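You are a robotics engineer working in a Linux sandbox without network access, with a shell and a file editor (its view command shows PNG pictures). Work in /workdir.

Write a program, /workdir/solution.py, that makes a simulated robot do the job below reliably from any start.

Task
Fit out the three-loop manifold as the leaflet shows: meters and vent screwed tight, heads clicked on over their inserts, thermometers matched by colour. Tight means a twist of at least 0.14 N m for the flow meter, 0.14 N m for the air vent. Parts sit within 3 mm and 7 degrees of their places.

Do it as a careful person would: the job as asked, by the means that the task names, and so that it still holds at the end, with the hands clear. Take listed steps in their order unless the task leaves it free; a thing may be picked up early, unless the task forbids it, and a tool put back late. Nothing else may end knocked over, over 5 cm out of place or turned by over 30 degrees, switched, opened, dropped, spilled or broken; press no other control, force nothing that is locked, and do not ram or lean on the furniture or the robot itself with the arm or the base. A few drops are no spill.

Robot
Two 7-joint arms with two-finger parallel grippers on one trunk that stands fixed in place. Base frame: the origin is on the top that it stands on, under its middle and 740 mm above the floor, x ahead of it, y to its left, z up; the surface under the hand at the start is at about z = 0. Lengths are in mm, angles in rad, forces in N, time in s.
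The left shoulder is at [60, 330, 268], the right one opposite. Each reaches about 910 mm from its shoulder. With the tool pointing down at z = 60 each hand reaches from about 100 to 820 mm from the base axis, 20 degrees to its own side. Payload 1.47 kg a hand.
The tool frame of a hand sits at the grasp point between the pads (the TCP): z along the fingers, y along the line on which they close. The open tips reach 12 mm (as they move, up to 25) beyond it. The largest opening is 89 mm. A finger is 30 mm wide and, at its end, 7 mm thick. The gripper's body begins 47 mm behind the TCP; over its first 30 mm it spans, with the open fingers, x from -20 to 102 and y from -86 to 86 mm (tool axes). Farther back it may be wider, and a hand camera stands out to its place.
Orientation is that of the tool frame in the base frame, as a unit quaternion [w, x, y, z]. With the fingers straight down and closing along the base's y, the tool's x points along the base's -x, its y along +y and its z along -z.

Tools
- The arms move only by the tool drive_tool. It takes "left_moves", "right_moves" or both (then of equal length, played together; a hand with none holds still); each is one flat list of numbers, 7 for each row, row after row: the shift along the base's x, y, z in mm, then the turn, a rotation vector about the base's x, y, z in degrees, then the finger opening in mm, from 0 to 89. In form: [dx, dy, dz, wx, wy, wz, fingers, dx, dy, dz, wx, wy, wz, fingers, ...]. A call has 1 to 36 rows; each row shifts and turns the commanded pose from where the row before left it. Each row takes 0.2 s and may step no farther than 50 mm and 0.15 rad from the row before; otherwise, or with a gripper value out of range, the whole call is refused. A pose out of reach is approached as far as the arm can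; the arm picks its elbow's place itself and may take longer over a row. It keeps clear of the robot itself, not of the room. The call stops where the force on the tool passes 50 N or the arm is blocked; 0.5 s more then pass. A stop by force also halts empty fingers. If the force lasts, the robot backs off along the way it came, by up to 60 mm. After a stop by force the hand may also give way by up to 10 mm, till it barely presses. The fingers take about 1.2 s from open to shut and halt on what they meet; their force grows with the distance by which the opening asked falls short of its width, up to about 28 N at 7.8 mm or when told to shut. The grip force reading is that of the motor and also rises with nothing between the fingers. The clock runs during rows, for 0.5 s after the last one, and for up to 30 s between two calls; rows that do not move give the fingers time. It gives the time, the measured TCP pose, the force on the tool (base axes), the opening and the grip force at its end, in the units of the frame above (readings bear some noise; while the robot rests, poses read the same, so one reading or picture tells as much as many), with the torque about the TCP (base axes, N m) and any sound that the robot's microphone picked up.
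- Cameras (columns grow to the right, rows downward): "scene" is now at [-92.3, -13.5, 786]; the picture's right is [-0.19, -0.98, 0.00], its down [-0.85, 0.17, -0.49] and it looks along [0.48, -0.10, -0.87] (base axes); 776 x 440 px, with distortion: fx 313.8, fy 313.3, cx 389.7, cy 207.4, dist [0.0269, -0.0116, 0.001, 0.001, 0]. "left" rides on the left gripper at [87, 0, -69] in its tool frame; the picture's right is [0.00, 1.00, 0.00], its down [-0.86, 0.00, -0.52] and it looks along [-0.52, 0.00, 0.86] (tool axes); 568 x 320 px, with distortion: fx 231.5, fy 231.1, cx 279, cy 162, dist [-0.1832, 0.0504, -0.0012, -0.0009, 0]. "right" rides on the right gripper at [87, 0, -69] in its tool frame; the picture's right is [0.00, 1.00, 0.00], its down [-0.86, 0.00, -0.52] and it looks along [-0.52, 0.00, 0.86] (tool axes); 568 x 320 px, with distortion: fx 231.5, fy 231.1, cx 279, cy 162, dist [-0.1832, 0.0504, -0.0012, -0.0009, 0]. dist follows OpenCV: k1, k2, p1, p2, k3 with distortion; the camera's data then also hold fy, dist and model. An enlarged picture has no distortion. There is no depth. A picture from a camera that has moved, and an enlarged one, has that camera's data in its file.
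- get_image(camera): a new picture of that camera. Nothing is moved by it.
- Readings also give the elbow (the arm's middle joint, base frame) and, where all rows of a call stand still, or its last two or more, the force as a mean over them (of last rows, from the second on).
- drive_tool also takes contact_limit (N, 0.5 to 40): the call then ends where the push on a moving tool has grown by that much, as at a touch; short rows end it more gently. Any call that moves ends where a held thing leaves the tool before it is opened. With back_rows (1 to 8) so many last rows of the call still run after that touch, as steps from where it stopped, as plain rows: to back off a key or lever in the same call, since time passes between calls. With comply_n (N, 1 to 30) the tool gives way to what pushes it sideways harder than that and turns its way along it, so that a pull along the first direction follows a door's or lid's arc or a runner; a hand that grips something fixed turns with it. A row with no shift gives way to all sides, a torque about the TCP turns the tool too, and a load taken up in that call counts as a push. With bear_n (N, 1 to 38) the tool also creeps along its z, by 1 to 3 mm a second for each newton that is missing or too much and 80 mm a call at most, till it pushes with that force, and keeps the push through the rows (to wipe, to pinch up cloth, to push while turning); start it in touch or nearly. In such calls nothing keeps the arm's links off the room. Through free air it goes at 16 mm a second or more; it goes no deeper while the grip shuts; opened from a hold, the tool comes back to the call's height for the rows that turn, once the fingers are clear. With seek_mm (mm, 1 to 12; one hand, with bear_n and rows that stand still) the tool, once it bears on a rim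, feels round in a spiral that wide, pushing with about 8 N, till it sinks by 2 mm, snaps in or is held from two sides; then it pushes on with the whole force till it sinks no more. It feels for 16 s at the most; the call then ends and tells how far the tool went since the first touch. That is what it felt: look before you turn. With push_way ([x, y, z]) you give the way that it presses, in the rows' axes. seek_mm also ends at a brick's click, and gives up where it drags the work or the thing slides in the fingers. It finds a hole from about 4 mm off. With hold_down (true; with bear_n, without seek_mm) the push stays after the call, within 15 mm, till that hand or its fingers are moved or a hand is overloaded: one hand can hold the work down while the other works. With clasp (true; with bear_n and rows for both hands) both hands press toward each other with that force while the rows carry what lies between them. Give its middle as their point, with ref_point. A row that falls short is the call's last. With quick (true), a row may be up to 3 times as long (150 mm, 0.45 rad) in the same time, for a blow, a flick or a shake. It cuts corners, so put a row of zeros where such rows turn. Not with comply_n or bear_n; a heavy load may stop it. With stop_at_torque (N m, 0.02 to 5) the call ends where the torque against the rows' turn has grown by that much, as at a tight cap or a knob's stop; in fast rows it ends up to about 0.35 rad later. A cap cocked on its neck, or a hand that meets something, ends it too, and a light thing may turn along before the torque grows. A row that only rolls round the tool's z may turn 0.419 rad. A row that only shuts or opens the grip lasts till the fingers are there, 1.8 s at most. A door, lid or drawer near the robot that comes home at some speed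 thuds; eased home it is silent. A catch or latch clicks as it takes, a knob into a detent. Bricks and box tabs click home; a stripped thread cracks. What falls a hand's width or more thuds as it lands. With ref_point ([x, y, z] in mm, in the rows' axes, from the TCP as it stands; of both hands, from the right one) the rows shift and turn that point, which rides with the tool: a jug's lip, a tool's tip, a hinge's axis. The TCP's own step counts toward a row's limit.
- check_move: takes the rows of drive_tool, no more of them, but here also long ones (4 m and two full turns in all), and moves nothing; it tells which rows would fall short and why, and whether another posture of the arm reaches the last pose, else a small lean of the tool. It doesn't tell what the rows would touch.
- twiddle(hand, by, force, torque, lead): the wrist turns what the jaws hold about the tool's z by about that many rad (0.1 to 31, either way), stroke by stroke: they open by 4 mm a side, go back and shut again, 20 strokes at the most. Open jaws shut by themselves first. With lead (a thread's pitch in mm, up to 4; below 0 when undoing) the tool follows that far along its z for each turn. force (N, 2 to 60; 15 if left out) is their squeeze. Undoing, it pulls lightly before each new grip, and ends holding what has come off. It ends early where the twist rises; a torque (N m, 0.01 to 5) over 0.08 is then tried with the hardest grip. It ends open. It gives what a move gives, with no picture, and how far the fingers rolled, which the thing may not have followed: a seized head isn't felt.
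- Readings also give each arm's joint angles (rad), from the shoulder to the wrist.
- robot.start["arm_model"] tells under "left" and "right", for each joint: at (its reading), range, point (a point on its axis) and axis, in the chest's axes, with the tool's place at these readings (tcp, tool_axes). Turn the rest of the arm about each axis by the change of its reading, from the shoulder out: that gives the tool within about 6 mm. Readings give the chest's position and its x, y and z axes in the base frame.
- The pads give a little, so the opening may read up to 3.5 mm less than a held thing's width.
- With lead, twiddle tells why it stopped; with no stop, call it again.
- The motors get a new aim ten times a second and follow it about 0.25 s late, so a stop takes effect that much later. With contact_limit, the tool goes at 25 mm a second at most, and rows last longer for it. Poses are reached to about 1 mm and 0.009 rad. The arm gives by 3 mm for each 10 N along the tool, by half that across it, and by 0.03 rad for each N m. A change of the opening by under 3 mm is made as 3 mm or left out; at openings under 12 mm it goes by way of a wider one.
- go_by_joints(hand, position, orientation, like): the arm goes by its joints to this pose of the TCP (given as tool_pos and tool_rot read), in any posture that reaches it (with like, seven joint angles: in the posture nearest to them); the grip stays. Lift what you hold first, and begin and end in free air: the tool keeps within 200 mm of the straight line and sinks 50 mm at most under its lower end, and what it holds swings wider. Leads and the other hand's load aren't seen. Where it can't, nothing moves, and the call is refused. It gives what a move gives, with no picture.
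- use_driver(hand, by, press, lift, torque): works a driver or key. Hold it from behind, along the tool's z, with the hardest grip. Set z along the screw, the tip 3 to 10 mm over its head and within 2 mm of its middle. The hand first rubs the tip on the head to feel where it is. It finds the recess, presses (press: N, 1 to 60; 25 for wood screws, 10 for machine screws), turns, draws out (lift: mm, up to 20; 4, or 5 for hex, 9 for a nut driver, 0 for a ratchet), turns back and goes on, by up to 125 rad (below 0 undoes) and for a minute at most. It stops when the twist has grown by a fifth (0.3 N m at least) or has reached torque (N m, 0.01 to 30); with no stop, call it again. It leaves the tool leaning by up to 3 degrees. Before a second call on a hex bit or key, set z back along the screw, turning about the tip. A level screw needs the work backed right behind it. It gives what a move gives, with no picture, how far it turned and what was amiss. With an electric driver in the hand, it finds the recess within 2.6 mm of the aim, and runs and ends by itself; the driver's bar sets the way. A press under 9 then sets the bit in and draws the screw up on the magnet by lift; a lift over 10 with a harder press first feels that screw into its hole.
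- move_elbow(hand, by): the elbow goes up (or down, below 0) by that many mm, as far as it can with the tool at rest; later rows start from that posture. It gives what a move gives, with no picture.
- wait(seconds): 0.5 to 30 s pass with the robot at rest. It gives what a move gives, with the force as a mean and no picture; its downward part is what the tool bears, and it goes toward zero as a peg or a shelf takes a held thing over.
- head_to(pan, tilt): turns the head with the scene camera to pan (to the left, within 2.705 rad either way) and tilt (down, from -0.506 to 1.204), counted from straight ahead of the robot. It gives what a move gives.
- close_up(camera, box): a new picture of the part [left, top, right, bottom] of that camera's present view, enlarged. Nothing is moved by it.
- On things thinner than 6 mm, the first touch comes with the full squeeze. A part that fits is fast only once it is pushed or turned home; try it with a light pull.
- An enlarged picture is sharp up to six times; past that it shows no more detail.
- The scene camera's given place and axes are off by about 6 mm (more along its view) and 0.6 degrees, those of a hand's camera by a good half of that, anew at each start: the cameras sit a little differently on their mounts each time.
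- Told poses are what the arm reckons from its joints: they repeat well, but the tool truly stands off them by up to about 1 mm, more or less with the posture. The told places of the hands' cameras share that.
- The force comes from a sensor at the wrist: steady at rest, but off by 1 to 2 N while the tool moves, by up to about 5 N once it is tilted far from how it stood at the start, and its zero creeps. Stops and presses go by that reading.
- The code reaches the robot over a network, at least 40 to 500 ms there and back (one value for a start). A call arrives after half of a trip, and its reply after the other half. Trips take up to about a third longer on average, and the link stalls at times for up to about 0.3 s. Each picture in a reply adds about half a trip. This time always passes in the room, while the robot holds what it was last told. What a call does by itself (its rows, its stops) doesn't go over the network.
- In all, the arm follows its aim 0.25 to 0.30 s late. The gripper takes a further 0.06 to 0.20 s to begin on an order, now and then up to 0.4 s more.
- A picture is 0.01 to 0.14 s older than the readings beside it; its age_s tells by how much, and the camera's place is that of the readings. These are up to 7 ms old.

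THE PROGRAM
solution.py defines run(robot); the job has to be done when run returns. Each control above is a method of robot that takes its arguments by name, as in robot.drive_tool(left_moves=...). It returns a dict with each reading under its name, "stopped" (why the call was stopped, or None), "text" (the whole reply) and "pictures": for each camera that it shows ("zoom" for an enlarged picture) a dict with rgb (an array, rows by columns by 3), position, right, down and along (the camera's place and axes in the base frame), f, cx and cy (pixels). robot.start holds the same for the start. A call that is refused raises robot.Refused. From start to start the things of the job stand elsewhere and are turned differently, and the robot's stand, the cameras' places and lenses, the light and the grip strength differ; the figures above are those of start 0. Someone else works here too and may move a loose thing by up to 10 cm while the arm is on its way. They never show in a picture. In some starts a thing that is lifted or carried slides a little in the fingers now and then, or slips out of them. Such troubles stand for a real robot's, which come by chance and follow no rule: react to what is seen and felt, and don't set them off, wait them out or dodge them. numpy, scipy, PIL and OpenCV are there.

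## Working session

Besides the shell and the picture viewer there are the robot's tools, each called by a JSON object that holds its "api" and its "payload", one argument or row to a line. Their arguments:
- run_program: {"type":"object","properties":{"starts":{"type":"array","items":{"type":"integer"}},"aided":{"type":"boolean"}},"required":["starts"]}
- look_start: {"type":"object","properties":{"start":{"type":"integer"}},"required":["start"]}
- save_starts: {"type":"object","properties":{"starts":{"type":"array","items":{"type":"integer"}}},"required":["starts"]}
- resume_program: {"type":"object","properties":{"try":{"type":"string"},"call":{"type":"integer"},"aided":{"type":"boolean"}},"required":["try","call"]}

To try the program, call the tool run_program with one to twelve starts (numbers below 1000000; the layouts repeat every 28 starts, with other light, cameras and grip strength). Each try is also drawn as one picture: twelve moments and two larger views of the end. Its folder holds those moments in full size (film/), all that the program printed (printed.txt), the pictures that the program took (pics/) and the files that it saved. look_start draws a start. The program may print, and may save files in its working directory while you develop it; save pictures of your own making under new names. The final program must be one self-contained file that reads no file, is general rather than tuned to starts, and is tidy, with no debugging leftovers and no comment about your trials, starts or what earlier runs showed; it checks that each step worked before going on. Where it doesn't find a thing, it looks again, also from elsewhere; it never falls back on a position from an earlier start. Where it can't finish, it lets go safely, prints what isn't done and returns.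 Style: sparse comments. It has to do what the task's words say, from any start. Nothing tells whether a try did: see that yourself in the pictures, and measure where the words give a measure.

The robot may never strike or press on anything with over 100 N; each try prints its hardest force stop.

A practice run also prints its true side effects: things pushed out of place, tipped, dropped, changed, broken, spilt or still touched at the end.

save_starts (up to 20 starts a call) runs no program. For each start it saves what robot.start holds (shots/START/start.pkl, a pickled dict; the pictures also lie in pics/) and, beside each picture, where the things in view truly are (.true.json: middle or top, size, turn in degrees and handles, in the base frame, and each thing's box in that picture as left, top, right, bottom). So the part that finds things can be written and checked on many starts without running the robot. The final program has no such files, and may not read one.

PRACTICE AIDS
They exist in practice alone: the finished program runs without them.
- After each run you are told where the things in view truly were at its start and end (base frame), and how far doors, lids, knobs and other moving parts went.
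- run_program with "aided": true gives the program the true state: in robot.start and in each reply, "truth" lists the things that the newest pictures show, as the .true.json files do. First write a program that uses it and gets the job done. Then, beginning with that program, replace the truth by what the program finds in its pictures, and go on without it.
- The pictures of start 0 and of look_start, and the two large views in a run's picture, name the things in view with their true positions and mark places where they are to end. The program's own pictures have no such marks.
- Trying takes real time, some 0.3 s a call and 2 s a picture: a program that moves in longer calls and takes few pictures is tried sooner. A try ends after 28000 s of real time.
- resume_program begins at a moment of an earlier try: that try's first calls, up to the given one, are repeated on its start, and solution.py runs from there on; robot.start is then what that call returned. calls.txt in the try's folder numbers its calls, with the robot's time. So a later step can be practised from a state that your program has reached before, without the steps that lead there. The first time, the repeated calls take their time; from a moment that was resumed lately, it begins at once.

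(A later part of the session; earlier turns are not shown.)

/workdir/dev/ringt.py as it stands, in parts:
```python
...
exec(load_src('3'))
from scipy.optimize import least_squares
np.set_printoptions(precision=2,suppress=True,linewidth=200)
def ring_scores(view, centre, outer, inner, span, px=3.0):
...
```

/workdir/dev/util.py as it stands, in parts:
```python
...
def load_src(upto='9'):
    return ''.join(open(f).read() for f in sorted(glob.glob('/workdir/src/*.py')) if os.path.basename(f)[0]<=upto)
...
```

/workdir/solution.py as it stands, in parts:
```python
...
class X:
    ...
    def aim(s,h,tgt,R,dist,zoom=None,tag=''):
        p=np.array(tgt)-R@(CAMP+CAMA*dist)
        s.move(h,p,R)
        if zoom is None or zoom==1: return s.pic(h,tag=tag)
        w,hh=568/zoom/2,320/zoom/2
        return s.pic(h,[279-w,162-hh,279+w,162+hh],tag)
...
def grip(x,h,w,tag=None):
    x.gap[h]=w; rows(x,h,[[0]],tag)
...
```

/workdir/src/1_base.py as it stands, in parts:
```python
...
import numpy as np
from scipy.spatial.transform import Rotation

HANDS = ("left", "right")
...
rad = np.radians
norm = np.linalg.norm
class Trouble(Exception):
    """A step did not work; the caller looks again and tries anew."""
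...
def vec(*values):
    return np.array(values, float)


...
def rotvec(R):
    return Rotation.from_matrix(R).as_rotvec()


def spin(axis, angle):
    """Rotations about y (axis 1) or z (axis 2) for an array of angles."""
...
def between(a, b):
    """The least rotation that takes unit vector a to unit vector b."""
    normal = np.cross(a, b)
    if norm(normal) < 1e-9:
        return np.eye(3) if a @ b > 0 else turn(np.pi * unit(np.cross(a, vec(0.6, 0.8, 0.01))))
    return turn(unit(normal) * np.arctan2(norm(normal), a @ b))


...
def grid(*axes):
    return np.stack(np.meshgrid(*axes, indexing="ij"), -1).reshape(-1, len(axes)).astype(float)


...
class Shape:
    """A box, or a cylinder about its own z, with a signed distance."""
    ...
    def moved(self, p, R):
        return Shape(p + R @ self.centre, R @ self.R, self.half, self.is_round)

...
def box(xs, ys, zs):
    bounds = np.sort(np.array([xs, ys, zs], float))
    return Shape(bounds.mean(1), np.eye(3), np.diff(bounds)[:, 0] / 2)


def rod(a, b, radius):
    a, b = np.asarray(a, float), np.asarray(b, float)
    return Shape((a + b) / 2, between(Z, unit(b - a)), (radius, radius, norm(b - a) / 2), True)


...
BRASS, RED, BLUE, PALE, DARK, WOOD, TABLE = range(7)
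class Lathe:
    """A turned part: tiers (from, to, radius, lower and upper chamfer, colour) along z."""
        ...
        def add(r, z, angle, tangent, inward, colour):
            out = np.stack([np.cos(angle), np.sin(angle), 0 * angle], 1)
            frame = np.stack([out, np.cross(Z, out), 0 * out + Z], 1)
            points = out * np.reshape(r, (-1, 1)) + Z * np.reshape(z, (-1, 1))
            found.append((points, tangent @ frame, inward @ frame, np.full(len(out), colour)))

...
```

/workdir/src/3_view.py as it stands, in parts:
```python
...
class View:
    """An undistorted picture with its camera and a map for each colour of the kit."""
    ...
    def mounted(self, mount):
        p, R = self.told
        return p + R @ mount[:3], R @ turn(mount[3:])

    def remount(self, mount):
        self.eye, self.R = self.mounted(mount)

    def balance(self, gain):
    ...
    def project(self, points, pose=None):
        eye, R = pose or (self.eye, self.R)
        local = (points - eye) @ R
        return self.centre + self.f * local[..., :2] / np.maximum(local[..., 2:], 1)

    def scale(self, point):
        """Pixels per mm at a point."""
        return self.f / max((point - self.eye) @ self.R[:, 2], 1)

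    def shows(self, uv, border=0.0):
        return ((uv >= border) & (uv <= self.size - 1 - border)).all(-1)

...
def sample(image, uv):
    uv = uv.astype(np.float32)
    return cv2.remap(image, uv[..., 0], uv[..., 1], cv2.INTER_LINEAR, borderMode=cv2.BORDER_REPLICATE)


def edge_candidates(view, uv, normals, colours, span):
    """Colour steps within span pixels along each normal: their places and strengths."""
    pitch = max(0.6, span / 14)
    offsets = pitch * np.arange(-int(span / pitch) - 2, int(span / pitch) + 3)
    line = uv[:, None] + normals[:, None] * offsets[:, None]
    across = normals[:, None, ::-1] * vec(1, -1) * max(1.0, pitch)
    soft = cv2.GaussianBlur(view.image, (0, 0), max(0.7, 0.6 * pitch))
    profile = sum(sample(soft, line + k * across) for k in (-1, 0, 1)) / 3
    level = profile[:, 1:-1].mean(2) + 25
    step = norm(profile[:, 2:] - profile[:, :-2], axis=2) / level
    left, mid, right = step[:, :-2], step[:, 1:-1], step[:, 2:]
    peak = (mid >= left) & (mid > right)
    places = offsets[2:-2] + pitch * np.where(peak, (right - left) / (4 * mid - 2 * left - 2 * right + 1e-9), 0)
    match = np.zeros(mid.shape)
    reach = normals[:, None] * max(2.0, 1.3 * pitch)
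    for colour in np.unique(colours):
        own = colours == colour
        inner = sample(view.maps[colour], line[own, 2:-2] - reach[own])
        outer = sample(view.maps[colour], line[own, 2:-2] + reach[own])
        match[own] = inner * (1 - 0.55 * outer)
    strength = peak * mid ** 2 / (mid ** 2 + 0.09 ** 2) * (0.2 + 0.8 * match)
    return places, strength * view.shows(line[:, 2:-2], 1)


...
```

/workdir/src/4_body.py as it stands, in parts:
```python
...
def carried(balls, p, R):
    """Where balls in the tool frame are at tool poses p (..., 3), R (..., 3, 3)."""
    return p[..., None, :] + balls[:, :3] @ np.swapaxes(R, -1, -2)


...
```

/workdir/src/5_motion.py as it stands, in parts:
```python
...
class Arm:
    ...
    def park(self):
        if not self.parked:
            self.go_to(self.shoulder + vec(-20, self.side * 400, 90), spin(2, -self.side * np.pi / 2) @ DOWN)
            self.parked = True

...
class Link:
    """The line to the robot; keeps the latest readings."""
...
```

View /tmp/m.png

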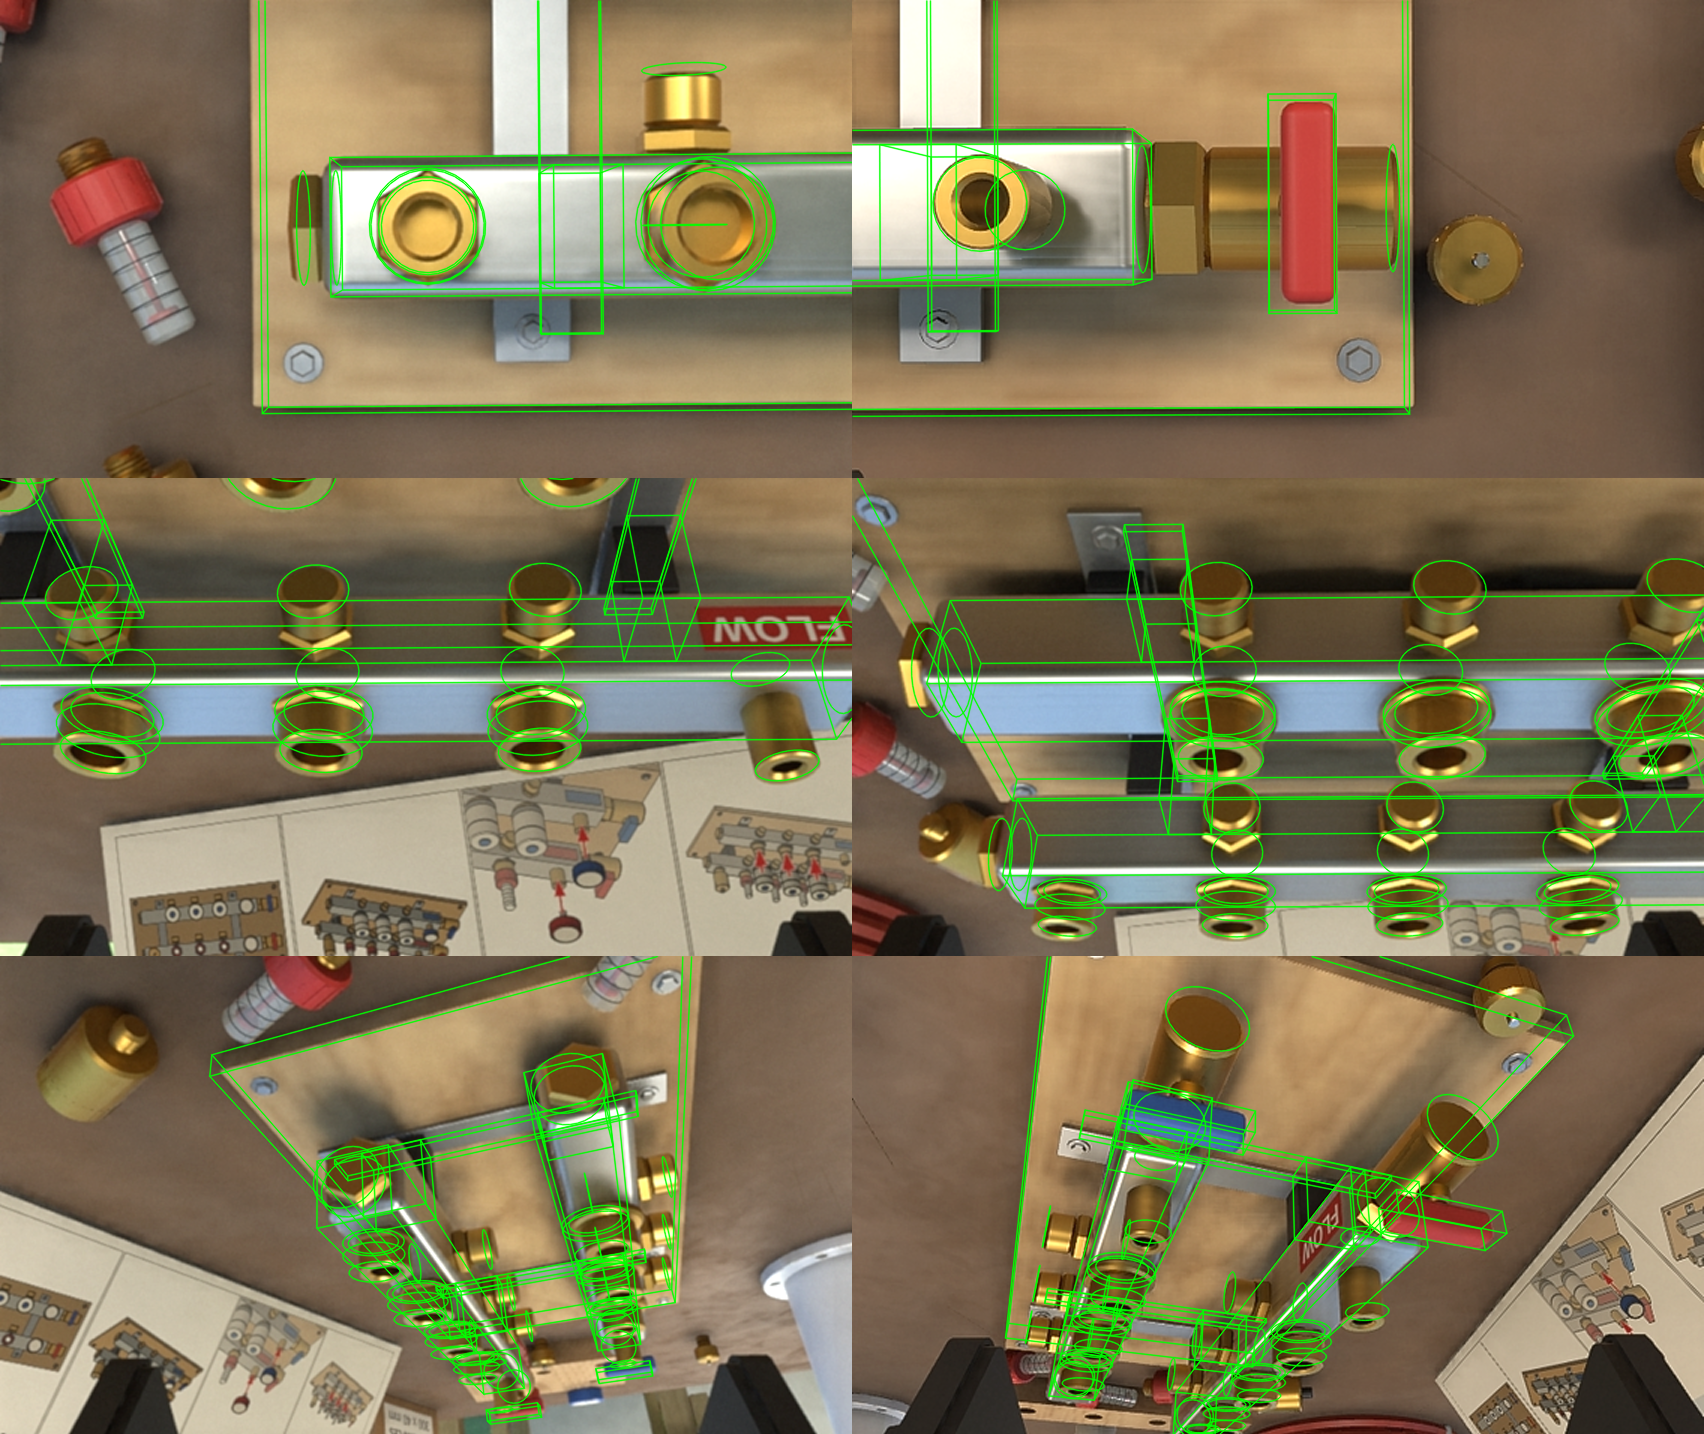

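```bash
cd /workdir; cat > src/2_kit.py <<'E'


@dataclass(eq=False)
class Kind:
    name: str
    body: Lathe
    colour: int     # what it is spotted by
    grips: tuple    # stretches (from, to, radius) that may be gripped, the best first
    tilts: tuple    # degrees from upright at which it rests on a level top
    sunk: float     # depth at which it stands in its holder
    entry: float    # depth under the port's mouth at which it rests before it is fastened
    seat: float     # the same when it is home


def dial(name, colour):
    body = Lathe([(0, 20, 3.7, 1, 0, PALE), (20, 35, 20, 1.5, 1.5, colour)], face=(16.3, PALE))
    return Kind(name, body, colour, ((21.5, 33.5, 20),), (0, 50, 90, 180), 19.5, 20, 20)


METER = Kind("flow meter", Lathe([(0, 10, 6.7, 1, 0, BRASS), (10, 27, 14, 1.5, 1.5, RED), (27, 62, 7, 0, 1.5, PALE)]),
             RED, ((11.5, 25.5, 14), (29, 60, 7)), (0, 54, 82, 90, 100, 180), 10, 5.5, 10)
VENT = Kind("air vent", Lathe([(0, 10, 5.5, 1, 0, BRASS), (10, 50, 16, 1.5, 1.5, BRASS), (50, 60, 4.5, 0, 1, DARK)]),
            BRASS, ((11.5, 48.5, 16),), (0, 75, 90, 105), 10, 5.5, 10)
INSERT = Kind("valve insert", Lathe([(0, 12, 7, 1.2, 0, BRASS), (12, 26, 11.6, 1.5, 1.5, BRASS), (26, 30, 1.6, 0, 0.3, PALE)]),
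              BRASS, ((13.5, 24.5, 11.6),), (0, 67, 90, 157), 12, 2.5, 12)
HEAD = Kind("actuator head", Lathe([(0, 2, 20, 1, 0, PALE), (2, 9, 20, 0, 0, PALE), (9, 53, 20, 0, 1.5, PALE),
                                    (53, 54, 8, 0, 0, BLUE)], seams=(2, 9)),
            PALE, ((2, 51, 20),), (0, 90, 180), 0, 5.5, 13.5)
RED_DIAL, BLUE_DIAL = dial("red thermometer", RED), dial("blue thermometer", BLUE)
KINDS = (METER, VENT, INSERT, HEAD, RED_DIAL, BLUE_DIAL)

# The manifold's frame lies on the table under its middle loop, with x from the return to the flow bar.
LOOPS = (65, 0, -65)
PORTS = ([(METER, vec(46, y, 94.5)) for y in LOOPS] + [(VENT, vec(46, -127.7, 94.5))]
         + [(kind, vec(-46, y, 77.5)) for kind in (INSERT, HEAD) for y in LOOPS]
         + [(RED_DIAL, vec(46, 137, 100.3)), (BLUE_DIAL, vec(-46, 137, 80.3))])
RIMS = {METER: (12.2, 9.0), VENT: (10.6, 7.5), INSERT: (12.5, 8.4), RED_DIAL: (8.8, 5.4), BLUE_DIAL: (8.8, 5.4)}
BOARD = box((-99, 99), (-180.5, 229), (0, 12))
HOLDERS = (vec(60, 85, 12), vec(25, 115, 12))
LEAFLET = vec(96.5, 210, 265)


def manifold_shapes():
    shapes = [BOARD] + [box((-86, 86), (y - 11, y + 11), (10, 15.5)) for y in (-97.5, 101)]
    for x, z, foot in ((46, 65, 6), (-46, 45, 4)):
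        shapes += [box((x - 16, x + 16), (-151.5, 163), (z - 16, z + 16)), rod((x, -161, z), (x, 219, z), 14),
                   rod((x, 163, z), (x, 174, z), 16), box((x - 21, x + 21), (192, 206), (z + 10, z + 33))]
        shapes += [box((x - 16, x + 16), (y - 11, y + 11), (10, z)) for y in (-97.5, 101)]
        shapes += [rod((x, y, z), (x - 37, y, z), 10.5) for y in LOOPS]
        shapes += [rod((x, y, z), (x, y, z + 16 + foot), 16 if x < 0 else 14.5) for y in LOOPS]
    return shapes + [rod(mouth - 25 * Z, mouth, RIMS[kind][0]) for kind, mouth in PORTS if kind in RIMS]


@dataclass(eq=False)
class Part:
    kind: Kind
    p: np.ndarray
    axis: np.ndarray
    score: float = 0.0
    failures: int = 0

    @property
    def R(self):
        return between(Z, self.axis)

    @property
    def middle(self):
        return self.p + self.axis * self.kind.body.length / 2

    @property
    def shapes(self):
        return [shape.moved(self.p, self.R) for shape in self.kind.body.shapes]
E
python3 - <<'E'
s=open('/workdir/src/3_view.py').read()
s=s.replace('''    level = profile[:, 1:-1].mean(2) + 25
    step = norm(profile[:, 2:] - profile[:, :-2], axis=2) / level
    left, mid, right = step[:, :-2], step[:, 1:-1], step[:, 2:]
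    peak = (mid >= left) & (mid > right)
    places = offsets[2:-2] + pitch * np.where(peak, (right - left) / (4 * mid - 2 * left - 2 * right + 1e-9), 0)
''','''    step = norm(profile[:, 2:] - profile[:, :-2], axis=2)
    left, mid, right = step[:, :-2], step[:, 1:-1], step[:, 2:]
    peak = (mid >= left) & (mid > right)
    places = offsets[2:-2] + pitch * np.where(peak, summit(left, mid, right), 0)
    mid = mid / (profile[:, 2:-2].mean(2) + 25)
''')
s=s.replace('''def edge_candidates(''','''def summit(left, mid, right):
    """Where the parabola through three values peaks, in steps from the middle one."""
    return np.clip((right - left) / (4 * mid - 2 * left - 2 * right + 1e-9), -1, 1)


def correlate(image, kernel):
    return cv2.matchTemplate(image.astype(np.float32), kernel.astype(np.float32), cv2.TM_CCORR)


def table_gain(view, spots):
    """The colour gains that bring the table, the commonest warm colour at these spots, to its usual shade."""
    uv = view.project(spots)
    colours = sample(cv2.blur(view.raw + np.float32(4), (3, 3)), uv[view.shows(uv)][None])[0]
    hues = np.log(colours[:, [0, 2]] / colours[:, 1:2])
    alike = norm(hues[:, None] - hues, axis=2) < 0.04
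    warmth = hues[:, 0] - hues[:, 1]
    typical = np.argmax(alike.sum(1) * (0.01 + (warmth > 0.12) * (warmth < 0.62)))
    return vec(104, 84, 68) / np.median(colours[alike[typical]], 0)


def find_rim(view, centre, radii, span, grain=1 / 3):
    """Looks for a flat, level ring near a place: where it is and how well it matches."""
    count, half = int((radii[0] + span + 2) / grain), int((radii[0] + 1.5) / grain)
    ticks = grain * np.arange(-count, count + 1)
    uv = view.project(centre + grid(ticks, ticks, [0])).reshape(len(ticks), -1, 2)
    patch = cv2.GaussianBlur(sample(view.image, uv), (0, 0), 1.0)
    gx, gy = (np.gradient(patch, grain, axis=k) / (patch.mean(2, keepdims=True) + 30) for k in (0, 1))
    xx, yy, xy = (gx * gx).sum(2), (gy * gy).sum(2), (gx * gy).sum(2)
    size = np.sqrt(xx + yy) + 1e-6
    weight = view.shows(uv, 1) / (size * (size + 0.15))
    x, y = np.meshgrid(*[grain * np.arange(-half, half + 1)] * 2, indexing="ij")
    outer, inner, flat = (np.exp(-0.5 * ((np.hypot(x, y) - r) / 0.3) ** 2) for r in (*radii, np.mean(radii)))
    edges, angle = outer / outer.sum() + inner / inner.sum(), 2 * np.arctan2(y, x)
    score = (correlate((xx - yy) * weight, edges * np.cos(angle)) + correlate(2 * xy * weight, edges * np.sin(angle))
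             - correlate((xx + yy) * weight, flat / flat.sum()))
    i, j = np.add(np.unravel_index(score[1:-1, 1:-1].argmax(), np.subtract(score.shape, 2)), 1)
    offset = vec(i + summit(*score[i - 1:i + 2, j]), j + summit(*score[i, j - 1:j + 2])) + half - count
    return centre + grain * vec(*offset, 0), score[i, j]


def edge_candidates(''')
open('/workdir/src/3_view.py','w').write(s)
s=open('/workdir/src/1_base.py').read()
s=s.replace("from scipy.spatial.transform","from scipy.optimize import least_squares\nfrom scipy.spatial.transform")
open('/workdir/src/1_base.py','w').write(s)
E
cat > src/6_scene.py <<'E'


# ---------------------------------------------------------------- finding the manifold and what stands round it

def best_place(view, marks, places):
    """Of places (x, y, yaw), the one at which marks (colour, weight, points) fit the picture best."""
    R, p = spin(2, places[:, 2]), places * (1, 1, 0)
    score = sum(weight * view.share(colour, carried(points, p, R)).mean(1) for colour, weight, points in marks)
    return places[score.argmax()], score.max()


def search_place(view, marks, xs, ys, yaws):
    place, _ = best_place(view, marks, grid(np.arange(*xs, 8), np.arange(*ys, 8), rad(np.arange(*yaws, 3))))
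    fine = np.linspace(-1, 1, 9)
    place, score = best_place(view, marks, place + grid(8 * fine, 8 * fine, 0.06 * fine))
    return place * (1, 1, 0), spin(2, place[2]), score


def spot_manifold(view):
    mouths = np.array([mouth for kind, mouth in PORTS if kind in RIMS])
    marks = [(RED, 1, grid((31, 46, 61), [199], [95])), (BLUE, 1, grid((-61, -46, -31), [199], [75])),
             (BRASS, 1, np.vstack([mouths - 3 * Z, [(46, 175, 78), (-46, 175, 58)]])),
             (PALE, 0.5, grid([46], (-100, -32, 32, 100, 112), [80])),
             (PALE, 0.5, grid([-46], (-130, -100, -32, 32, 100), [60])),
             (WOOD, 0.5, grid([-92], np.arange(-170, 225, 30), [12])),
             (TABLE, 0.5, np.vstack([grid([-110], np.arange(-170, 225, 30), [0]), grid((-90, -60), (-194, 243), [0])]))]
    return search_place(view, marks, (150, 480), (-420, 380), (-21, 22))


def spot_leaflet(view):
    """The leaflet stands like a tent; gives its two leaves, thickened by what the place may be off."""
    depth, width, height = LEAFLET

    def face(ys, shares):
        y, share = grid(ys, shares).T
        return np.stack([depth * (share - 1), y, height * share], 1)

    across, sides, up = np.linspace(-0.9, 0.9, 12) * width, vec(-1, 1), (0.05, 0.15, 0.25, 0.35, 0.45)
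    marks = [(TABLE, -1, face(across, (0.03, 0.06))), (TABLE, 1, grid((-depth - 8, -depth - 16), across, [0])),
             (TABLE, -0.7, face(sides * (width - 8), up)), (TABLE, 0.7, face(sides * (width + 10), up)),
             (PALE, 1, face(across, np.linspace(0.1, 0.9, 6)))]
    p, R, _ = search_place(view, marks, (420, 760), (-450, 450), (-30, 31))
    lean = np.arctan2(depth, height)
    half = (14, width + 15, np.hypot(depth, height) / 2 + 5)
    return [Shape((side * depth / 2, 0, height / 2), spin(1, -side * lean), half).moved(p, R) for side in (-1, 1)]


def fit_manifold(views, p, R):
    """Fits the manifold's place and the mounts of the hand cameras to the ports' rims in the views."""
    rims = [(mouth, RIMS[kind]) for kind, mouth in PORTS if kind in RIMS]
    start = np.concatenate([p[:2], [rotvec(R)[2]], np.zeros(12 + 2 * len(views))])
    sigma = np.concatenate([(15, 15, 0.05), (3, 3, 5, 0.006, 0.006, 0.006) * 2, np.full(2 * len(views), 0.5)])

    def place(x):
        return vec(*x[:2], 0), spin(2, x[2])

    def mount(x, hand):
        return x[3:9] if hand == HANDS[0] else x[9:15]

    def misses(x):
        p, R = place(x)
        return np.array([(views[k].project(p + R @ mouth, views[k].mounted(mount(x, views[k].camera))) - uv)
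                         / views[k].scale(p + mouth) + x[15 + 2 * k:17 + 2 * k] for k, mouth, uv in sightings])

    x = start
    for span in (20, 4):
        sightings = []
        for k, view in enumerate(views):
            view.remount(mount(x, view.camera))
            for mouth, radii in rims:
                expected = p + R @ mouth
                if view.shows(view.project(expected), 20):
                    centre, score = find_rim(view, expected, radii, span)
                    if score > 0.3:
                        sightings.append((k, mouth, view.project(centre)))
        if len(sightings) < 3 * len(views):
            raise Trouble("the manifold's ports are not to be seen")
        for loss in ("soft_l1", "cauchy"):
            x = least_squares(lambda y: np.concatenate([misses(y).ravel() / 0.6, (y - start) / sigma / 2]), x,
                              loss=loss, x_scale=sigma).x
        p, R = place(x)
    if np.median(norm(misses(x), axis=1)) > 0.6:
        raise Trouble("the manifold's ports do not fit its shape")
    return p, R, {hand: mount(x, hand) for hand in HANDS}
E
cat > dev/build.py <<'E'
import sys; sys.path.insert(0,'/workdir/dev')
from util import load_src
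upto=sys.argv[1] if len(sys.argv)>1 else '9'
open('/workdir/solution.py','w').write(load_src(upto)+''.join('\n\n'+open(f).read() for f in sys.argv[2:]))
E
cat > dev/collect.py <<'E'
import pickle,time
def run(robot):
    link=Link(robot); log=[]; t0=time.time()
    call0=link.call
    def call(name,**k):
        r=call0(name,**k)
        if name=='go_by_joints':
            e=np.abs(np.array(r[k['hand']+'_joint angles'])-k['like']).max()
            if e>.15: print('ODD',np.round(k['like'],1),r[k['hand']+'_joint angles'])
        if name=='close_up':
            P=dict(next(iter(r['pictures'].values()))); P.update(cam=k['camera'],tag=tag[0],truth=r['truth'],q={h:arms[h].joints for h in HANDS},gap={h:arms[h].gap for h in HANDS}); log.append(P)
            for t in r['truth']:
                if not any(u['name']==t['name'] and norm(np.subtract(u['centre'],t['centre']))<5 for u in truth): truth.append(t)
        return r
    link.call=call; tag=['scene']; truth=[]
    shapes=[box((120,800),(-800,800),(0,150)),box((430,800),(-520,520),(0,265))]
    arms={h:Arm(link,h,lambda:list(shapes)) for h in HANDS}; arms['left'].other=arms['right']; arms['right'].other=arms['left']
    for a in arms.values(): a.park(); a.grip(89)
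    link.call('head_to',pan=0.0,tilt=0.98)
    link.call('close_up',camera='scene',box=[0,0,776,440])
    v=View(log[-1],'scene',(1,1,1),np.zeros(6)); v.balance(table_gain(v,grid(np.arange(60,450,15),np.arange(-450,450,15),[0])))
    p,R,s=spot_manifold(v); leaf=spot_leaflet(v)
    lt=[t for t in truth if 'leaflet' in t['name']][0]
    pl,Rl=vec(*lt['centre'][:2],0),spin(2,rad(lt['yaw']+90)); err=((leaf[0].centre+leaf[1].centre)/2-pl)[:2].round()
    shapes[:]=[s.moved(p,R) for s in manifold_shapes()]+[Shape((side*48,0,132),spin(1,-side*.349),(14,225,146)).moved(pl,Rl) for side in(-1,1)]+[box((0,800),(-800,800),(0,60))]
    views=[]
    def look(a,c,reach,hh,*args,**k):
        try: a.aim(c,reach,*args,**k)
        except Trouble as e: print(tag[0],e); return
        return a.view(c,hh)
    for h,a in arms.items():
        tag[0]='cal'; c=p+R@vec(0,10,85)
        for b,sl in((-125,0),(-45,22),(45,0),(125,22)): views.append(look(a,c,290,100,rad(sl),[rad(b)]))
        tag[0]='survey'
        for dy,xx in((250,140),(250,330),(450,330),(450,140)) if h=='right' else ((300,140),(300,330),(490,330),(490,140)):
            look(a,vec(xx,p[1]+a.side*dy,15),400,135)
        tag[0]='near'
        T=[t for t in truth if t['size'][1]<45 and (t['centre'][1]-p[1])*a.side>0]; T.sort(key=lambda t:t['centre'][1]); last=None
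        for t in T:
            c=vec(*t['centre'])
            w=look(a,c,300,85)
            if w is not None: look(a,c,290,85,rad(22),away=w.eye)
        a.park()
    p1,R1,M=fit_manifold([v for v in views if v],p,R)
    print('man',p.round(),p1.round(1),np.degrees(rotvec(R1)[2]).round(1),round(s,1),'leaf',err,'n',len(log),'real',round(time.time()-t0))
    pickle.dump(dict(log=log,truth=truth,p=p1,R=R1,M=M),open('log.pkl','wb'))
E
python3 dev/build.py 6 dev/collect.py; python3 -c "import ast;ast.parse(open('/workdir/solution.py').read())"
```

```text
(no output)
```

{"api": "run_program", "payload": {
  "starts": [9,20,24],
  "aided": true
}}

```text
start 9: the program crashed; ended at 12 s after 6 calls; force stops 0; side effects: none; picture: runs/017_start9/film.png
truly, at the start (base frame, mm): valve insert middle [155.0, 151.0, 15.0], turned -95.0 degrees; valve insert middle [359.0, 48.0, 12.0], turned -34.0 degrees; valve insert middle [488.0, 92.0, 15.0], turned 69.0 degrees; blue thermometer middle [247.0, 198.0, 20.0], turned 88.0 degrees; red thermometer middle [425.0, 265.0, 18.0], turned -138.0 degrees; actuator head middle [382.0, -563.0, 27.0], turned -122.0 degrees; flow meter middle [208.0, -420.0, 14.0], turned 146.0 degrees; actuator head middle [284.0, -630.0, 20.0], turned 154.0 degrees; flow meter middle [293.0, -438.0, 13.0], turned -93.0 degrees; actuator head middle [161.0, -572.0, 20.0], turned 62.0 degrees; flow meter middle [338.0, -495.0, 45.0], turned -90.0 degrees; air vent middle [285.0, -273.0, 30.0], turned 143.0 degrees; manifold leaflet middle [600.0, -202.0, 133.0], turned -93.0 degrees; valve holder middle [359.0, 136.0, 12.0], turned -96.0 degrees
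truly, at the end (base frame, mm): valve insert middle [155.0, 151.0, 15.0], turned -95.0 degrees; valve insert middle [359.0, 48.0, 12.0], turned -34.0 degrees; valve insert middle [488.0, 92.0, 15.0], turned 69.0 degrees; blue thermometer middle [247.0, 198.0, 20.0], turned 88.0 degrees; red thermometer middle [425.0, 265.0, 18.0], turned -138.0 degrees; actuator head middle [382.0, -563.0, 27.0], turned -122.0 degrees; flow meter middle [208.0, -420.0, 14.0], turned 146.0 degrees; actuator head middle [284.0, -630.0, 20.0], turned 154.0 degrees; flow meter middle [293.0, -438.0, 13.0], turned -93.0 degrees; actuator head middle [161.0, -572.0, 20.0], turned 62.0 degrees; flow meter middle [338.0, -495.0, 45.0], turned -90.0 degrees; air vent middle [285.0, -273.0, 30.0], turned 143.0 degrees
Traceback (most recent call last):
  File "solution.py", line 952, in run
    lt=[t for t in truth if 'leaflet' in t['name']][0]
       ~~~~~~~~~~~~~~~~~~~~~~~~~~~~~~~~~~~~~~~~~~~~^^^
IndexError: list index out of range

start 20: the program crashed; ended at 10 s after 5 calls; force stops 0; side effects: none; picture: runs/017_start20/film.png
truly, at the start (base frame, mm): valve insert middle [128.0, 41.0, 15.0], turned 14.0 degrees; valve insert middle [208.0, -2.0, 15.0], turned 29.0 degrees; valve insert middle [294.0, -6.0, 15.0], turned -43.0 degrees; blue thermometer middle [247.0, 149.0, 22.0], turned -89.0 degrees; red thermometer middle [327.0, 151.0, 22.0], turned -89.0 degrees; actuator head middle [356.0, -633.0, 20.0], turned 9.0 degrees; flow meter middle [100.0, -497.0, 14.0], turned -45.0 degrees; actuator head middle [272.0, -662.0, 20.0], turned 146.0 degrees; flow meter middle [257.0, -487.0, 13.0], turned -18.0 degrees; actuator head middle [47.0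, -612.0, 20.0], turned 83.0 degrees; flow meter middle [316.0, -476.0, 14.0], turned -46.0 degrees; air vent middle [351.0, -545.0, 44.0], turned -90.0 degrees; meter holder middle [260.0, -545.0, 12.0], turned -90.0 degrees; manifold leaflet middle [497.0, -228.0, 133.0], turned -95.0 degrees; valve holder middle [297.0, 120.0, 12.0], turned -89.0 degrees
truly, at the end (base frame, mm): valve insert middle [128.0, 41.0, 15.0], turned 14.0 degrees; valve insert middle [208.0, -2.0, 15.0], turned 29.0 degrees; valve insert middle [294.0, -6.0, 15.0], turned -43.0 degrees; blue thermometer middle [247.0, 149.0, 22.0], turned -89.0 degrees; red thermometer middle [327.0, 151.0, 22.0], turned -89.0 degrees; actuator head middle [356.0, -633.0, 20.0], turned 9.0 degrees; flow meter middle [100.0, -497.0, 14.0], turned -45.0 degrees; actuator head middle [272.0, -662.0, 20.0], turned 146.0 degrees; flow meter middle [257.0, -487.0, 13.0], turned -18.0 degrees; actuator head middle [47.0, -612.0, 20.0], turned 83.0 degrees; flow meter middle [316.0, -476.0, 14.0], turned -46.0 degrees; air vent middle [351.0, -545.0, 44.0], turned -90.0 degrees
Traceback (most recent call last):
  File "solution.py", line 952, in run
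    lt=[t for t in truth if 'leaflet' in t['name']][0]
       ~~~~~~~~~~~~~~~~~~~~~~~~~~~~~~~~~~~~~~~~~~~~^^^
IndexError: list index out of range

start 24: the program crashed; ended at 8 s after 4 calls; force stops 0; side effects: none; picture: runs/017_start24/film.png
truly, at the start (base frame, mm): valve insert middle [223.0, 412.0, 15.0], turned -177.0 degrees; valve insert middle [290.0, 464.0, 27.0], turned -90.0 degrees; valve insert middle [403.0, 513.0, 15.0], turned -71.0 degrees; blue thermometer middle [117.0, 556.0, 18.0], turned -100.0 degrees; red thermometer middle [254.0, 632.0, 18.0], turned 78.0 degrees; actuator head middle [380.0, -275.0, 20.0], turned 100.0 degrees; flow meter middle [172.0, -104.0, 13.0], turned -21.0 degrees; actuator head middle [292.0, -296.0, 20.0], turned 0.0 degrees; flow meter middle [269.0, -180.0, 13.0], turned -134.0 degrees; actuator head middle [172.0, -338.0, 20.0], turned -63.0 degrees; flow meter middle [303.0, -131.0, 45.0], turned -80.0 degrees; air vent middle [348.0, -73.0, 28.0], turned 87.0 degrees; pipe coil middle [590.0, -300.0, 24.0], turned -90.0 degrees; meter holder middle [275.0, -136.0, 12.0], turned -80.0 degrees
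truly, at the end (base frame, mm): valve insert middle [223.0, 412.0, 15.0], turned -177.0 degrees; valve insert middle [290.0, 464.0, 27.0], turned -90.0 degrees; valve insert middle [403.0, 513.0, 15.0], turned -71.0 degrees; blue thermometer middle [117.0, 556.0, 18.0], turned -100.0 degrees; red thermometer middle [254.0, 632.0, 18.0], turned 78.0 degrees; actuator head middle [380.0, -275.0, 20.0], turned 100.0 degrees; flow meter middle [172.0, -104.0, 13.0], turned -21.0 degrees; actuator head middle [292.0, -296.0, 20.0], turned 0.0 degrees; flow meter middle [269.0, -180.0, 13.0], turned -134.0 degrees; actuator head middle [172.0, -338.0, 20.0], turned -63.0 degrees; flow meter middle [303.0, -131.0, 45.0], turned -80.0 degrees; air vent middle [348.0, -73.0, 28.0], turned 87.0 degrees
Traceback (most recent call last):
  File "solution.py", line 952, in run
    lt=[t for t in truth if 'leaflet' in t['name']][0]
       ~~~~~~~~~~~~~~~~~~~~~~~~~~~~~~~~~~~~~~~~~~~~^^^
IndexError: list index out of range
```

```bash
cd /workdir; python3 - <<'E'
s=open('dev/collect.py').read()
s=s.replace("truth=[]\n","truth=list(robot.start['truth'])\n")
s=s.replace("""    lt=[t for t in truth if 'leaflet' in t['name']][0]
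""","""    lt=([t for t in truth if 'leaflet' in t['name']]+[dict(centre=(leaf[0].centre+leaf[1].centre)/2,yaw=np.degrees(np.arctan2(leaf[0].R[0,1]*-1,leaf[0].R[1,1]))-90)])[0]
""")
s=s.replace("((250,140),(250,330),(450,330),(450,140)) if h=='right' else ((300,140),(300,330),(490,330),(490,140))","((250,140),(250,370),(450,370),(450,140)) if h=='right' else ((300,140),(300,370),(490,370),(490,140))")
open('dev/collect.py','w').write(s)
E
python3 dev/build.py 6 dev/collect.py
```

```text
(no output)
```

{"api": "run_program", "payload": {
  "starts": [9,20,24],
  "aided": true
}}

```text
start 9: the program ran to its end; ended at 104 s after 91 calls; force stops 0; side effects: none; picture: runs/018_start9/film.png
truly, at the start (base frame, mm): valve insert middle [155.0, 151.0, 15.0], turned -95.0 degrees; valve insert middle [359.0, 48.0, 12.0], turned -34.0 degrees; valve insert middle [488.0, 92.0, 15.0], turned 69.0 degrees; blue thermometer middle [247.0, 198.0, 20.0], turned 88.0 degrees; red thermometer middle [425.0, 265.0, 18.0], turned -138.0 degrees; actuator head middle [382.0, -563.0, 27.0], turned -122.0 degrees; flow meter middle [208.0, -420.0, 14.0], turned 146.0 degrees; actuator head middle [284.0, -630.0, 20.0], turned 154.0 degrees; flow meter middle [293.0, -438.0, 13.0], turned -93.0 degrees; actuator head middle [161.0, -572.0, 20.0], turned 62.0 degrees; flow meter middle [338.0, -495.0, 45.0], turned -90.0 degrees; air vent middle [285.0, -273.0, 30.0], turned 143.0 degrees; manifold leaflet middle [600.0, -202.0, 133.0], turned -93.0 degrees; valve holder middle [359.0, 136.0, 12.0], turned -96.0 degrees
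truly, at the end (base frame, mm): valve insert middle [155.0, 151.0, 15.0], turned -95.0 degrees; valve insert middle [359.0, 48.0, 12.0], turned -34.0 degrees; valve insert middle [488.0, 92.0, 15.0], turned 69.0 degrees; blue thermometer middle [247.0, 198.0, 20.0], turned 88.0 degrees; red thermometer middle [425.0, 265.0, 18.0], turned -138.0 degrees; actuator head middle [382.0, -563.0, 27.0], turned -122.0 degrees; flow meter middle [208.0, -420.0, 14.0], turned 146.0 degrees; actuator head middle [284.0, -630.0, 20.0], turned 154.0 degrees; flow meter middle [293.0, -438.0, 13.0], turned -93.0 degrees; actuator head middle [161.0, -572.0, 20.0], turned 62.0 degrees; flow meter middle [338.0, -495.0, 45.0], turned -90.0 degrees; air vent middle [285.0, -273.0, 30.0], turned 143.0 degrees
cal the left camera cannot be aimed at [ 294. -184.   85.]
man [ 294. -194.    0.] [ 290.7 -196.     0. ] -0.2 4.5 leaf [-132.   40.] n 40 real 96

start 20: the program ran to its end; ended at 114 s after 91 calls; force stops 0; side effects: none; picture: runs/018_start20/film.png
truly, at the start (base frame, mm): valve insert middle [128.0, 41.0, 15.0], turned 14.0 degrees; valve insert middle [208.0, -2.0, 15.0], turned 29.0 degrees; valve insert middle [294.0, -6.0, 15.0], turned -43.0 degrees; blue thermometer middle [247.0, 149.0, 22.0], turned -89.0 degrees; red thermometer middle [327.0, 151.0, 22.0], turned -89.0 degrees; actuator head middle [356.0, -633.0, 20.0], turned 9.0 degrees; flow meter middle [100.0, -497.0, 14.0], turned -45.0 degrees; actuator head middle [272.0, -662.0, 20.0], turned 146.0 degrees; flow meter middle [257.0, -487.0, 13.0], turned -18.0 degrees; actuator head middle [47.0, -612.0, 20.0], turned 83.0 degrees; flow meter middle [316.0, -476.0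, 14.0], turned -46.0 degrees; air vent middle [351.0, -545.0, 44.0], turned -90.0 degrees; meter holder middle [260.0, -545.0, 12.0], turned -90.0 degrees; manifold leaflet middle [497.0, -228.0, 133.0], turned -95.0 degrees; valve holder middle [297.0, 120.0, 12.0], turned -89.0 degrees
truly, at the end (base frame, mm): valve insert middle [128.0, 41.0, 15.0], turned 14.0 degrees; valve insert middle [208.0, -2.0, 15.0], turned 29.0 degrees; valve insert middle [294.0, -6.0, 15.0], turned -43.0 degrees; blue thermometer middle [247.0, 149.0, 22.0], turned -89.0 degrees; red thermometer middle [327.0, 151.0, 22.0], turned -89.0 degrees; actuator head middle [356.0, -633.0, 20.0], turned 9.0 degrees; flow meter middle [100.0, -497.0, 14.0], turned -45.0 degrees; actuator head middle [272.0, -662.0, 20.0], turned 146.0 degrees; flow meter middle [257.0, -487.0, 13.0], turned -18.0 degrees; actuator head middle [47.0, -612.0, 20.0], turned 83.0 degrees; flow meter middle [316.0, -476.0, 14.0], turned -46.0 degrees; air vent middle [351.0, -545.0, 44.0], turned -90.0 degrees; meter holder middle [260.0, -545.0, 12.0], turned -90.0 degrees
cal the left camera cannot be aimed at [ 250. -222.   85.]
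ODD [-0.2  0.1  0.   1.6 -0.   1.4 -0.4] [-0.326, 0.059, 0.206, 1.602, -0.051, 1.422, -0.354]
cal the left camera cannot be aimed at [ 250. -222.   85.]
man [ 250. -232.    0.] [ 239.8 -244.8    0. ] -0.1 4.1 leaf [-73. -90.] n 39 real 104

start 24: the program ran to its end; ended at 109 s after 94 calls; force stops 0; side effects: none; picture: runs/018_start24/film.png
truly, at the start (base frame, mm): valve insert middle [223.0, 412.0, 15.0], turned -177.0 degrees; valve insert middle [290.0, 464.0, 27.0], turned -90.0 degrees; valve insert middle [403.0, 513.0, 15.0], turned -71.0 degrees; blue thermometer middle [117.0, 556.0, 18.0], turned -100.0 degrees; red thermometer middle [254.0, 632.0, 18.0], turned 78.0 degrees; actuator head middle [380.0, -275.0, 20.0], turned 100.0 degrees; flow meter middle [172.0, -104.0, 13.0], turned -21.0 degrees; actuator head middle [292.0, -296.0, 20.0], turned 0.0 degrees; flow meter middle [269.0, -180.0, 13.0], turned -134.0 degrees; actuator head middle [172.0, -338.0, 20.0], turned -63.0 degrees; flow meter middle [303.0, -131.0, 45.0], turned -80.0 degrees; air vent middle [348.0, -73.0, 28.0], turned 87.0 degrees; pipe coil middle [590.0, -300.0, 24.0], turned -90.0 degrees; meter holder middle [275.0, -136.0, 12.0], turned -80.0 degrees
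truly, at the end (base frame, mm): valve insert middle [223.0, 412.0, 15.0], turned -177.0 degrees; valve insert middle [290.0, 464.0, 27.0], turned -90.0 degrees; valve insert middle [403.0, 513.0, 15.0], turned -71.0 degrees; blue thermometer middle [117.0, 556.0, 18.0], turned -100.0 degrees; red thermometer middle [254.0, 632.0, 18.0], turned 78.0 degrees; actuator head middle [380.0, -275.0, 20.0], turned 100.0 degrees; flow meter middle [172.0, -104.0, 13.0], turned -21.0 degrees; actuator head middle [292.0, -296.0, 20.0], turned 0.0 degrees; flow meter middle [269.0, -180.0, 13.0], turned -134.0 degrees; actuator head middle [172.0, -338.0, 20.0], turned -63.0 degrees; flow meter middle [303.0, -131.0, 45.0], turned -80.0 degrees; air vent middle [348.0, -73.0, 28.0], turned 87.0 degrees
near the right camera cannot be aimed at [ 172. -338.   20.]
man [284.  90.   0.] [291. 104.   0.] -0.1 4.5 leaf [0. 0.] n 39 real 101
```

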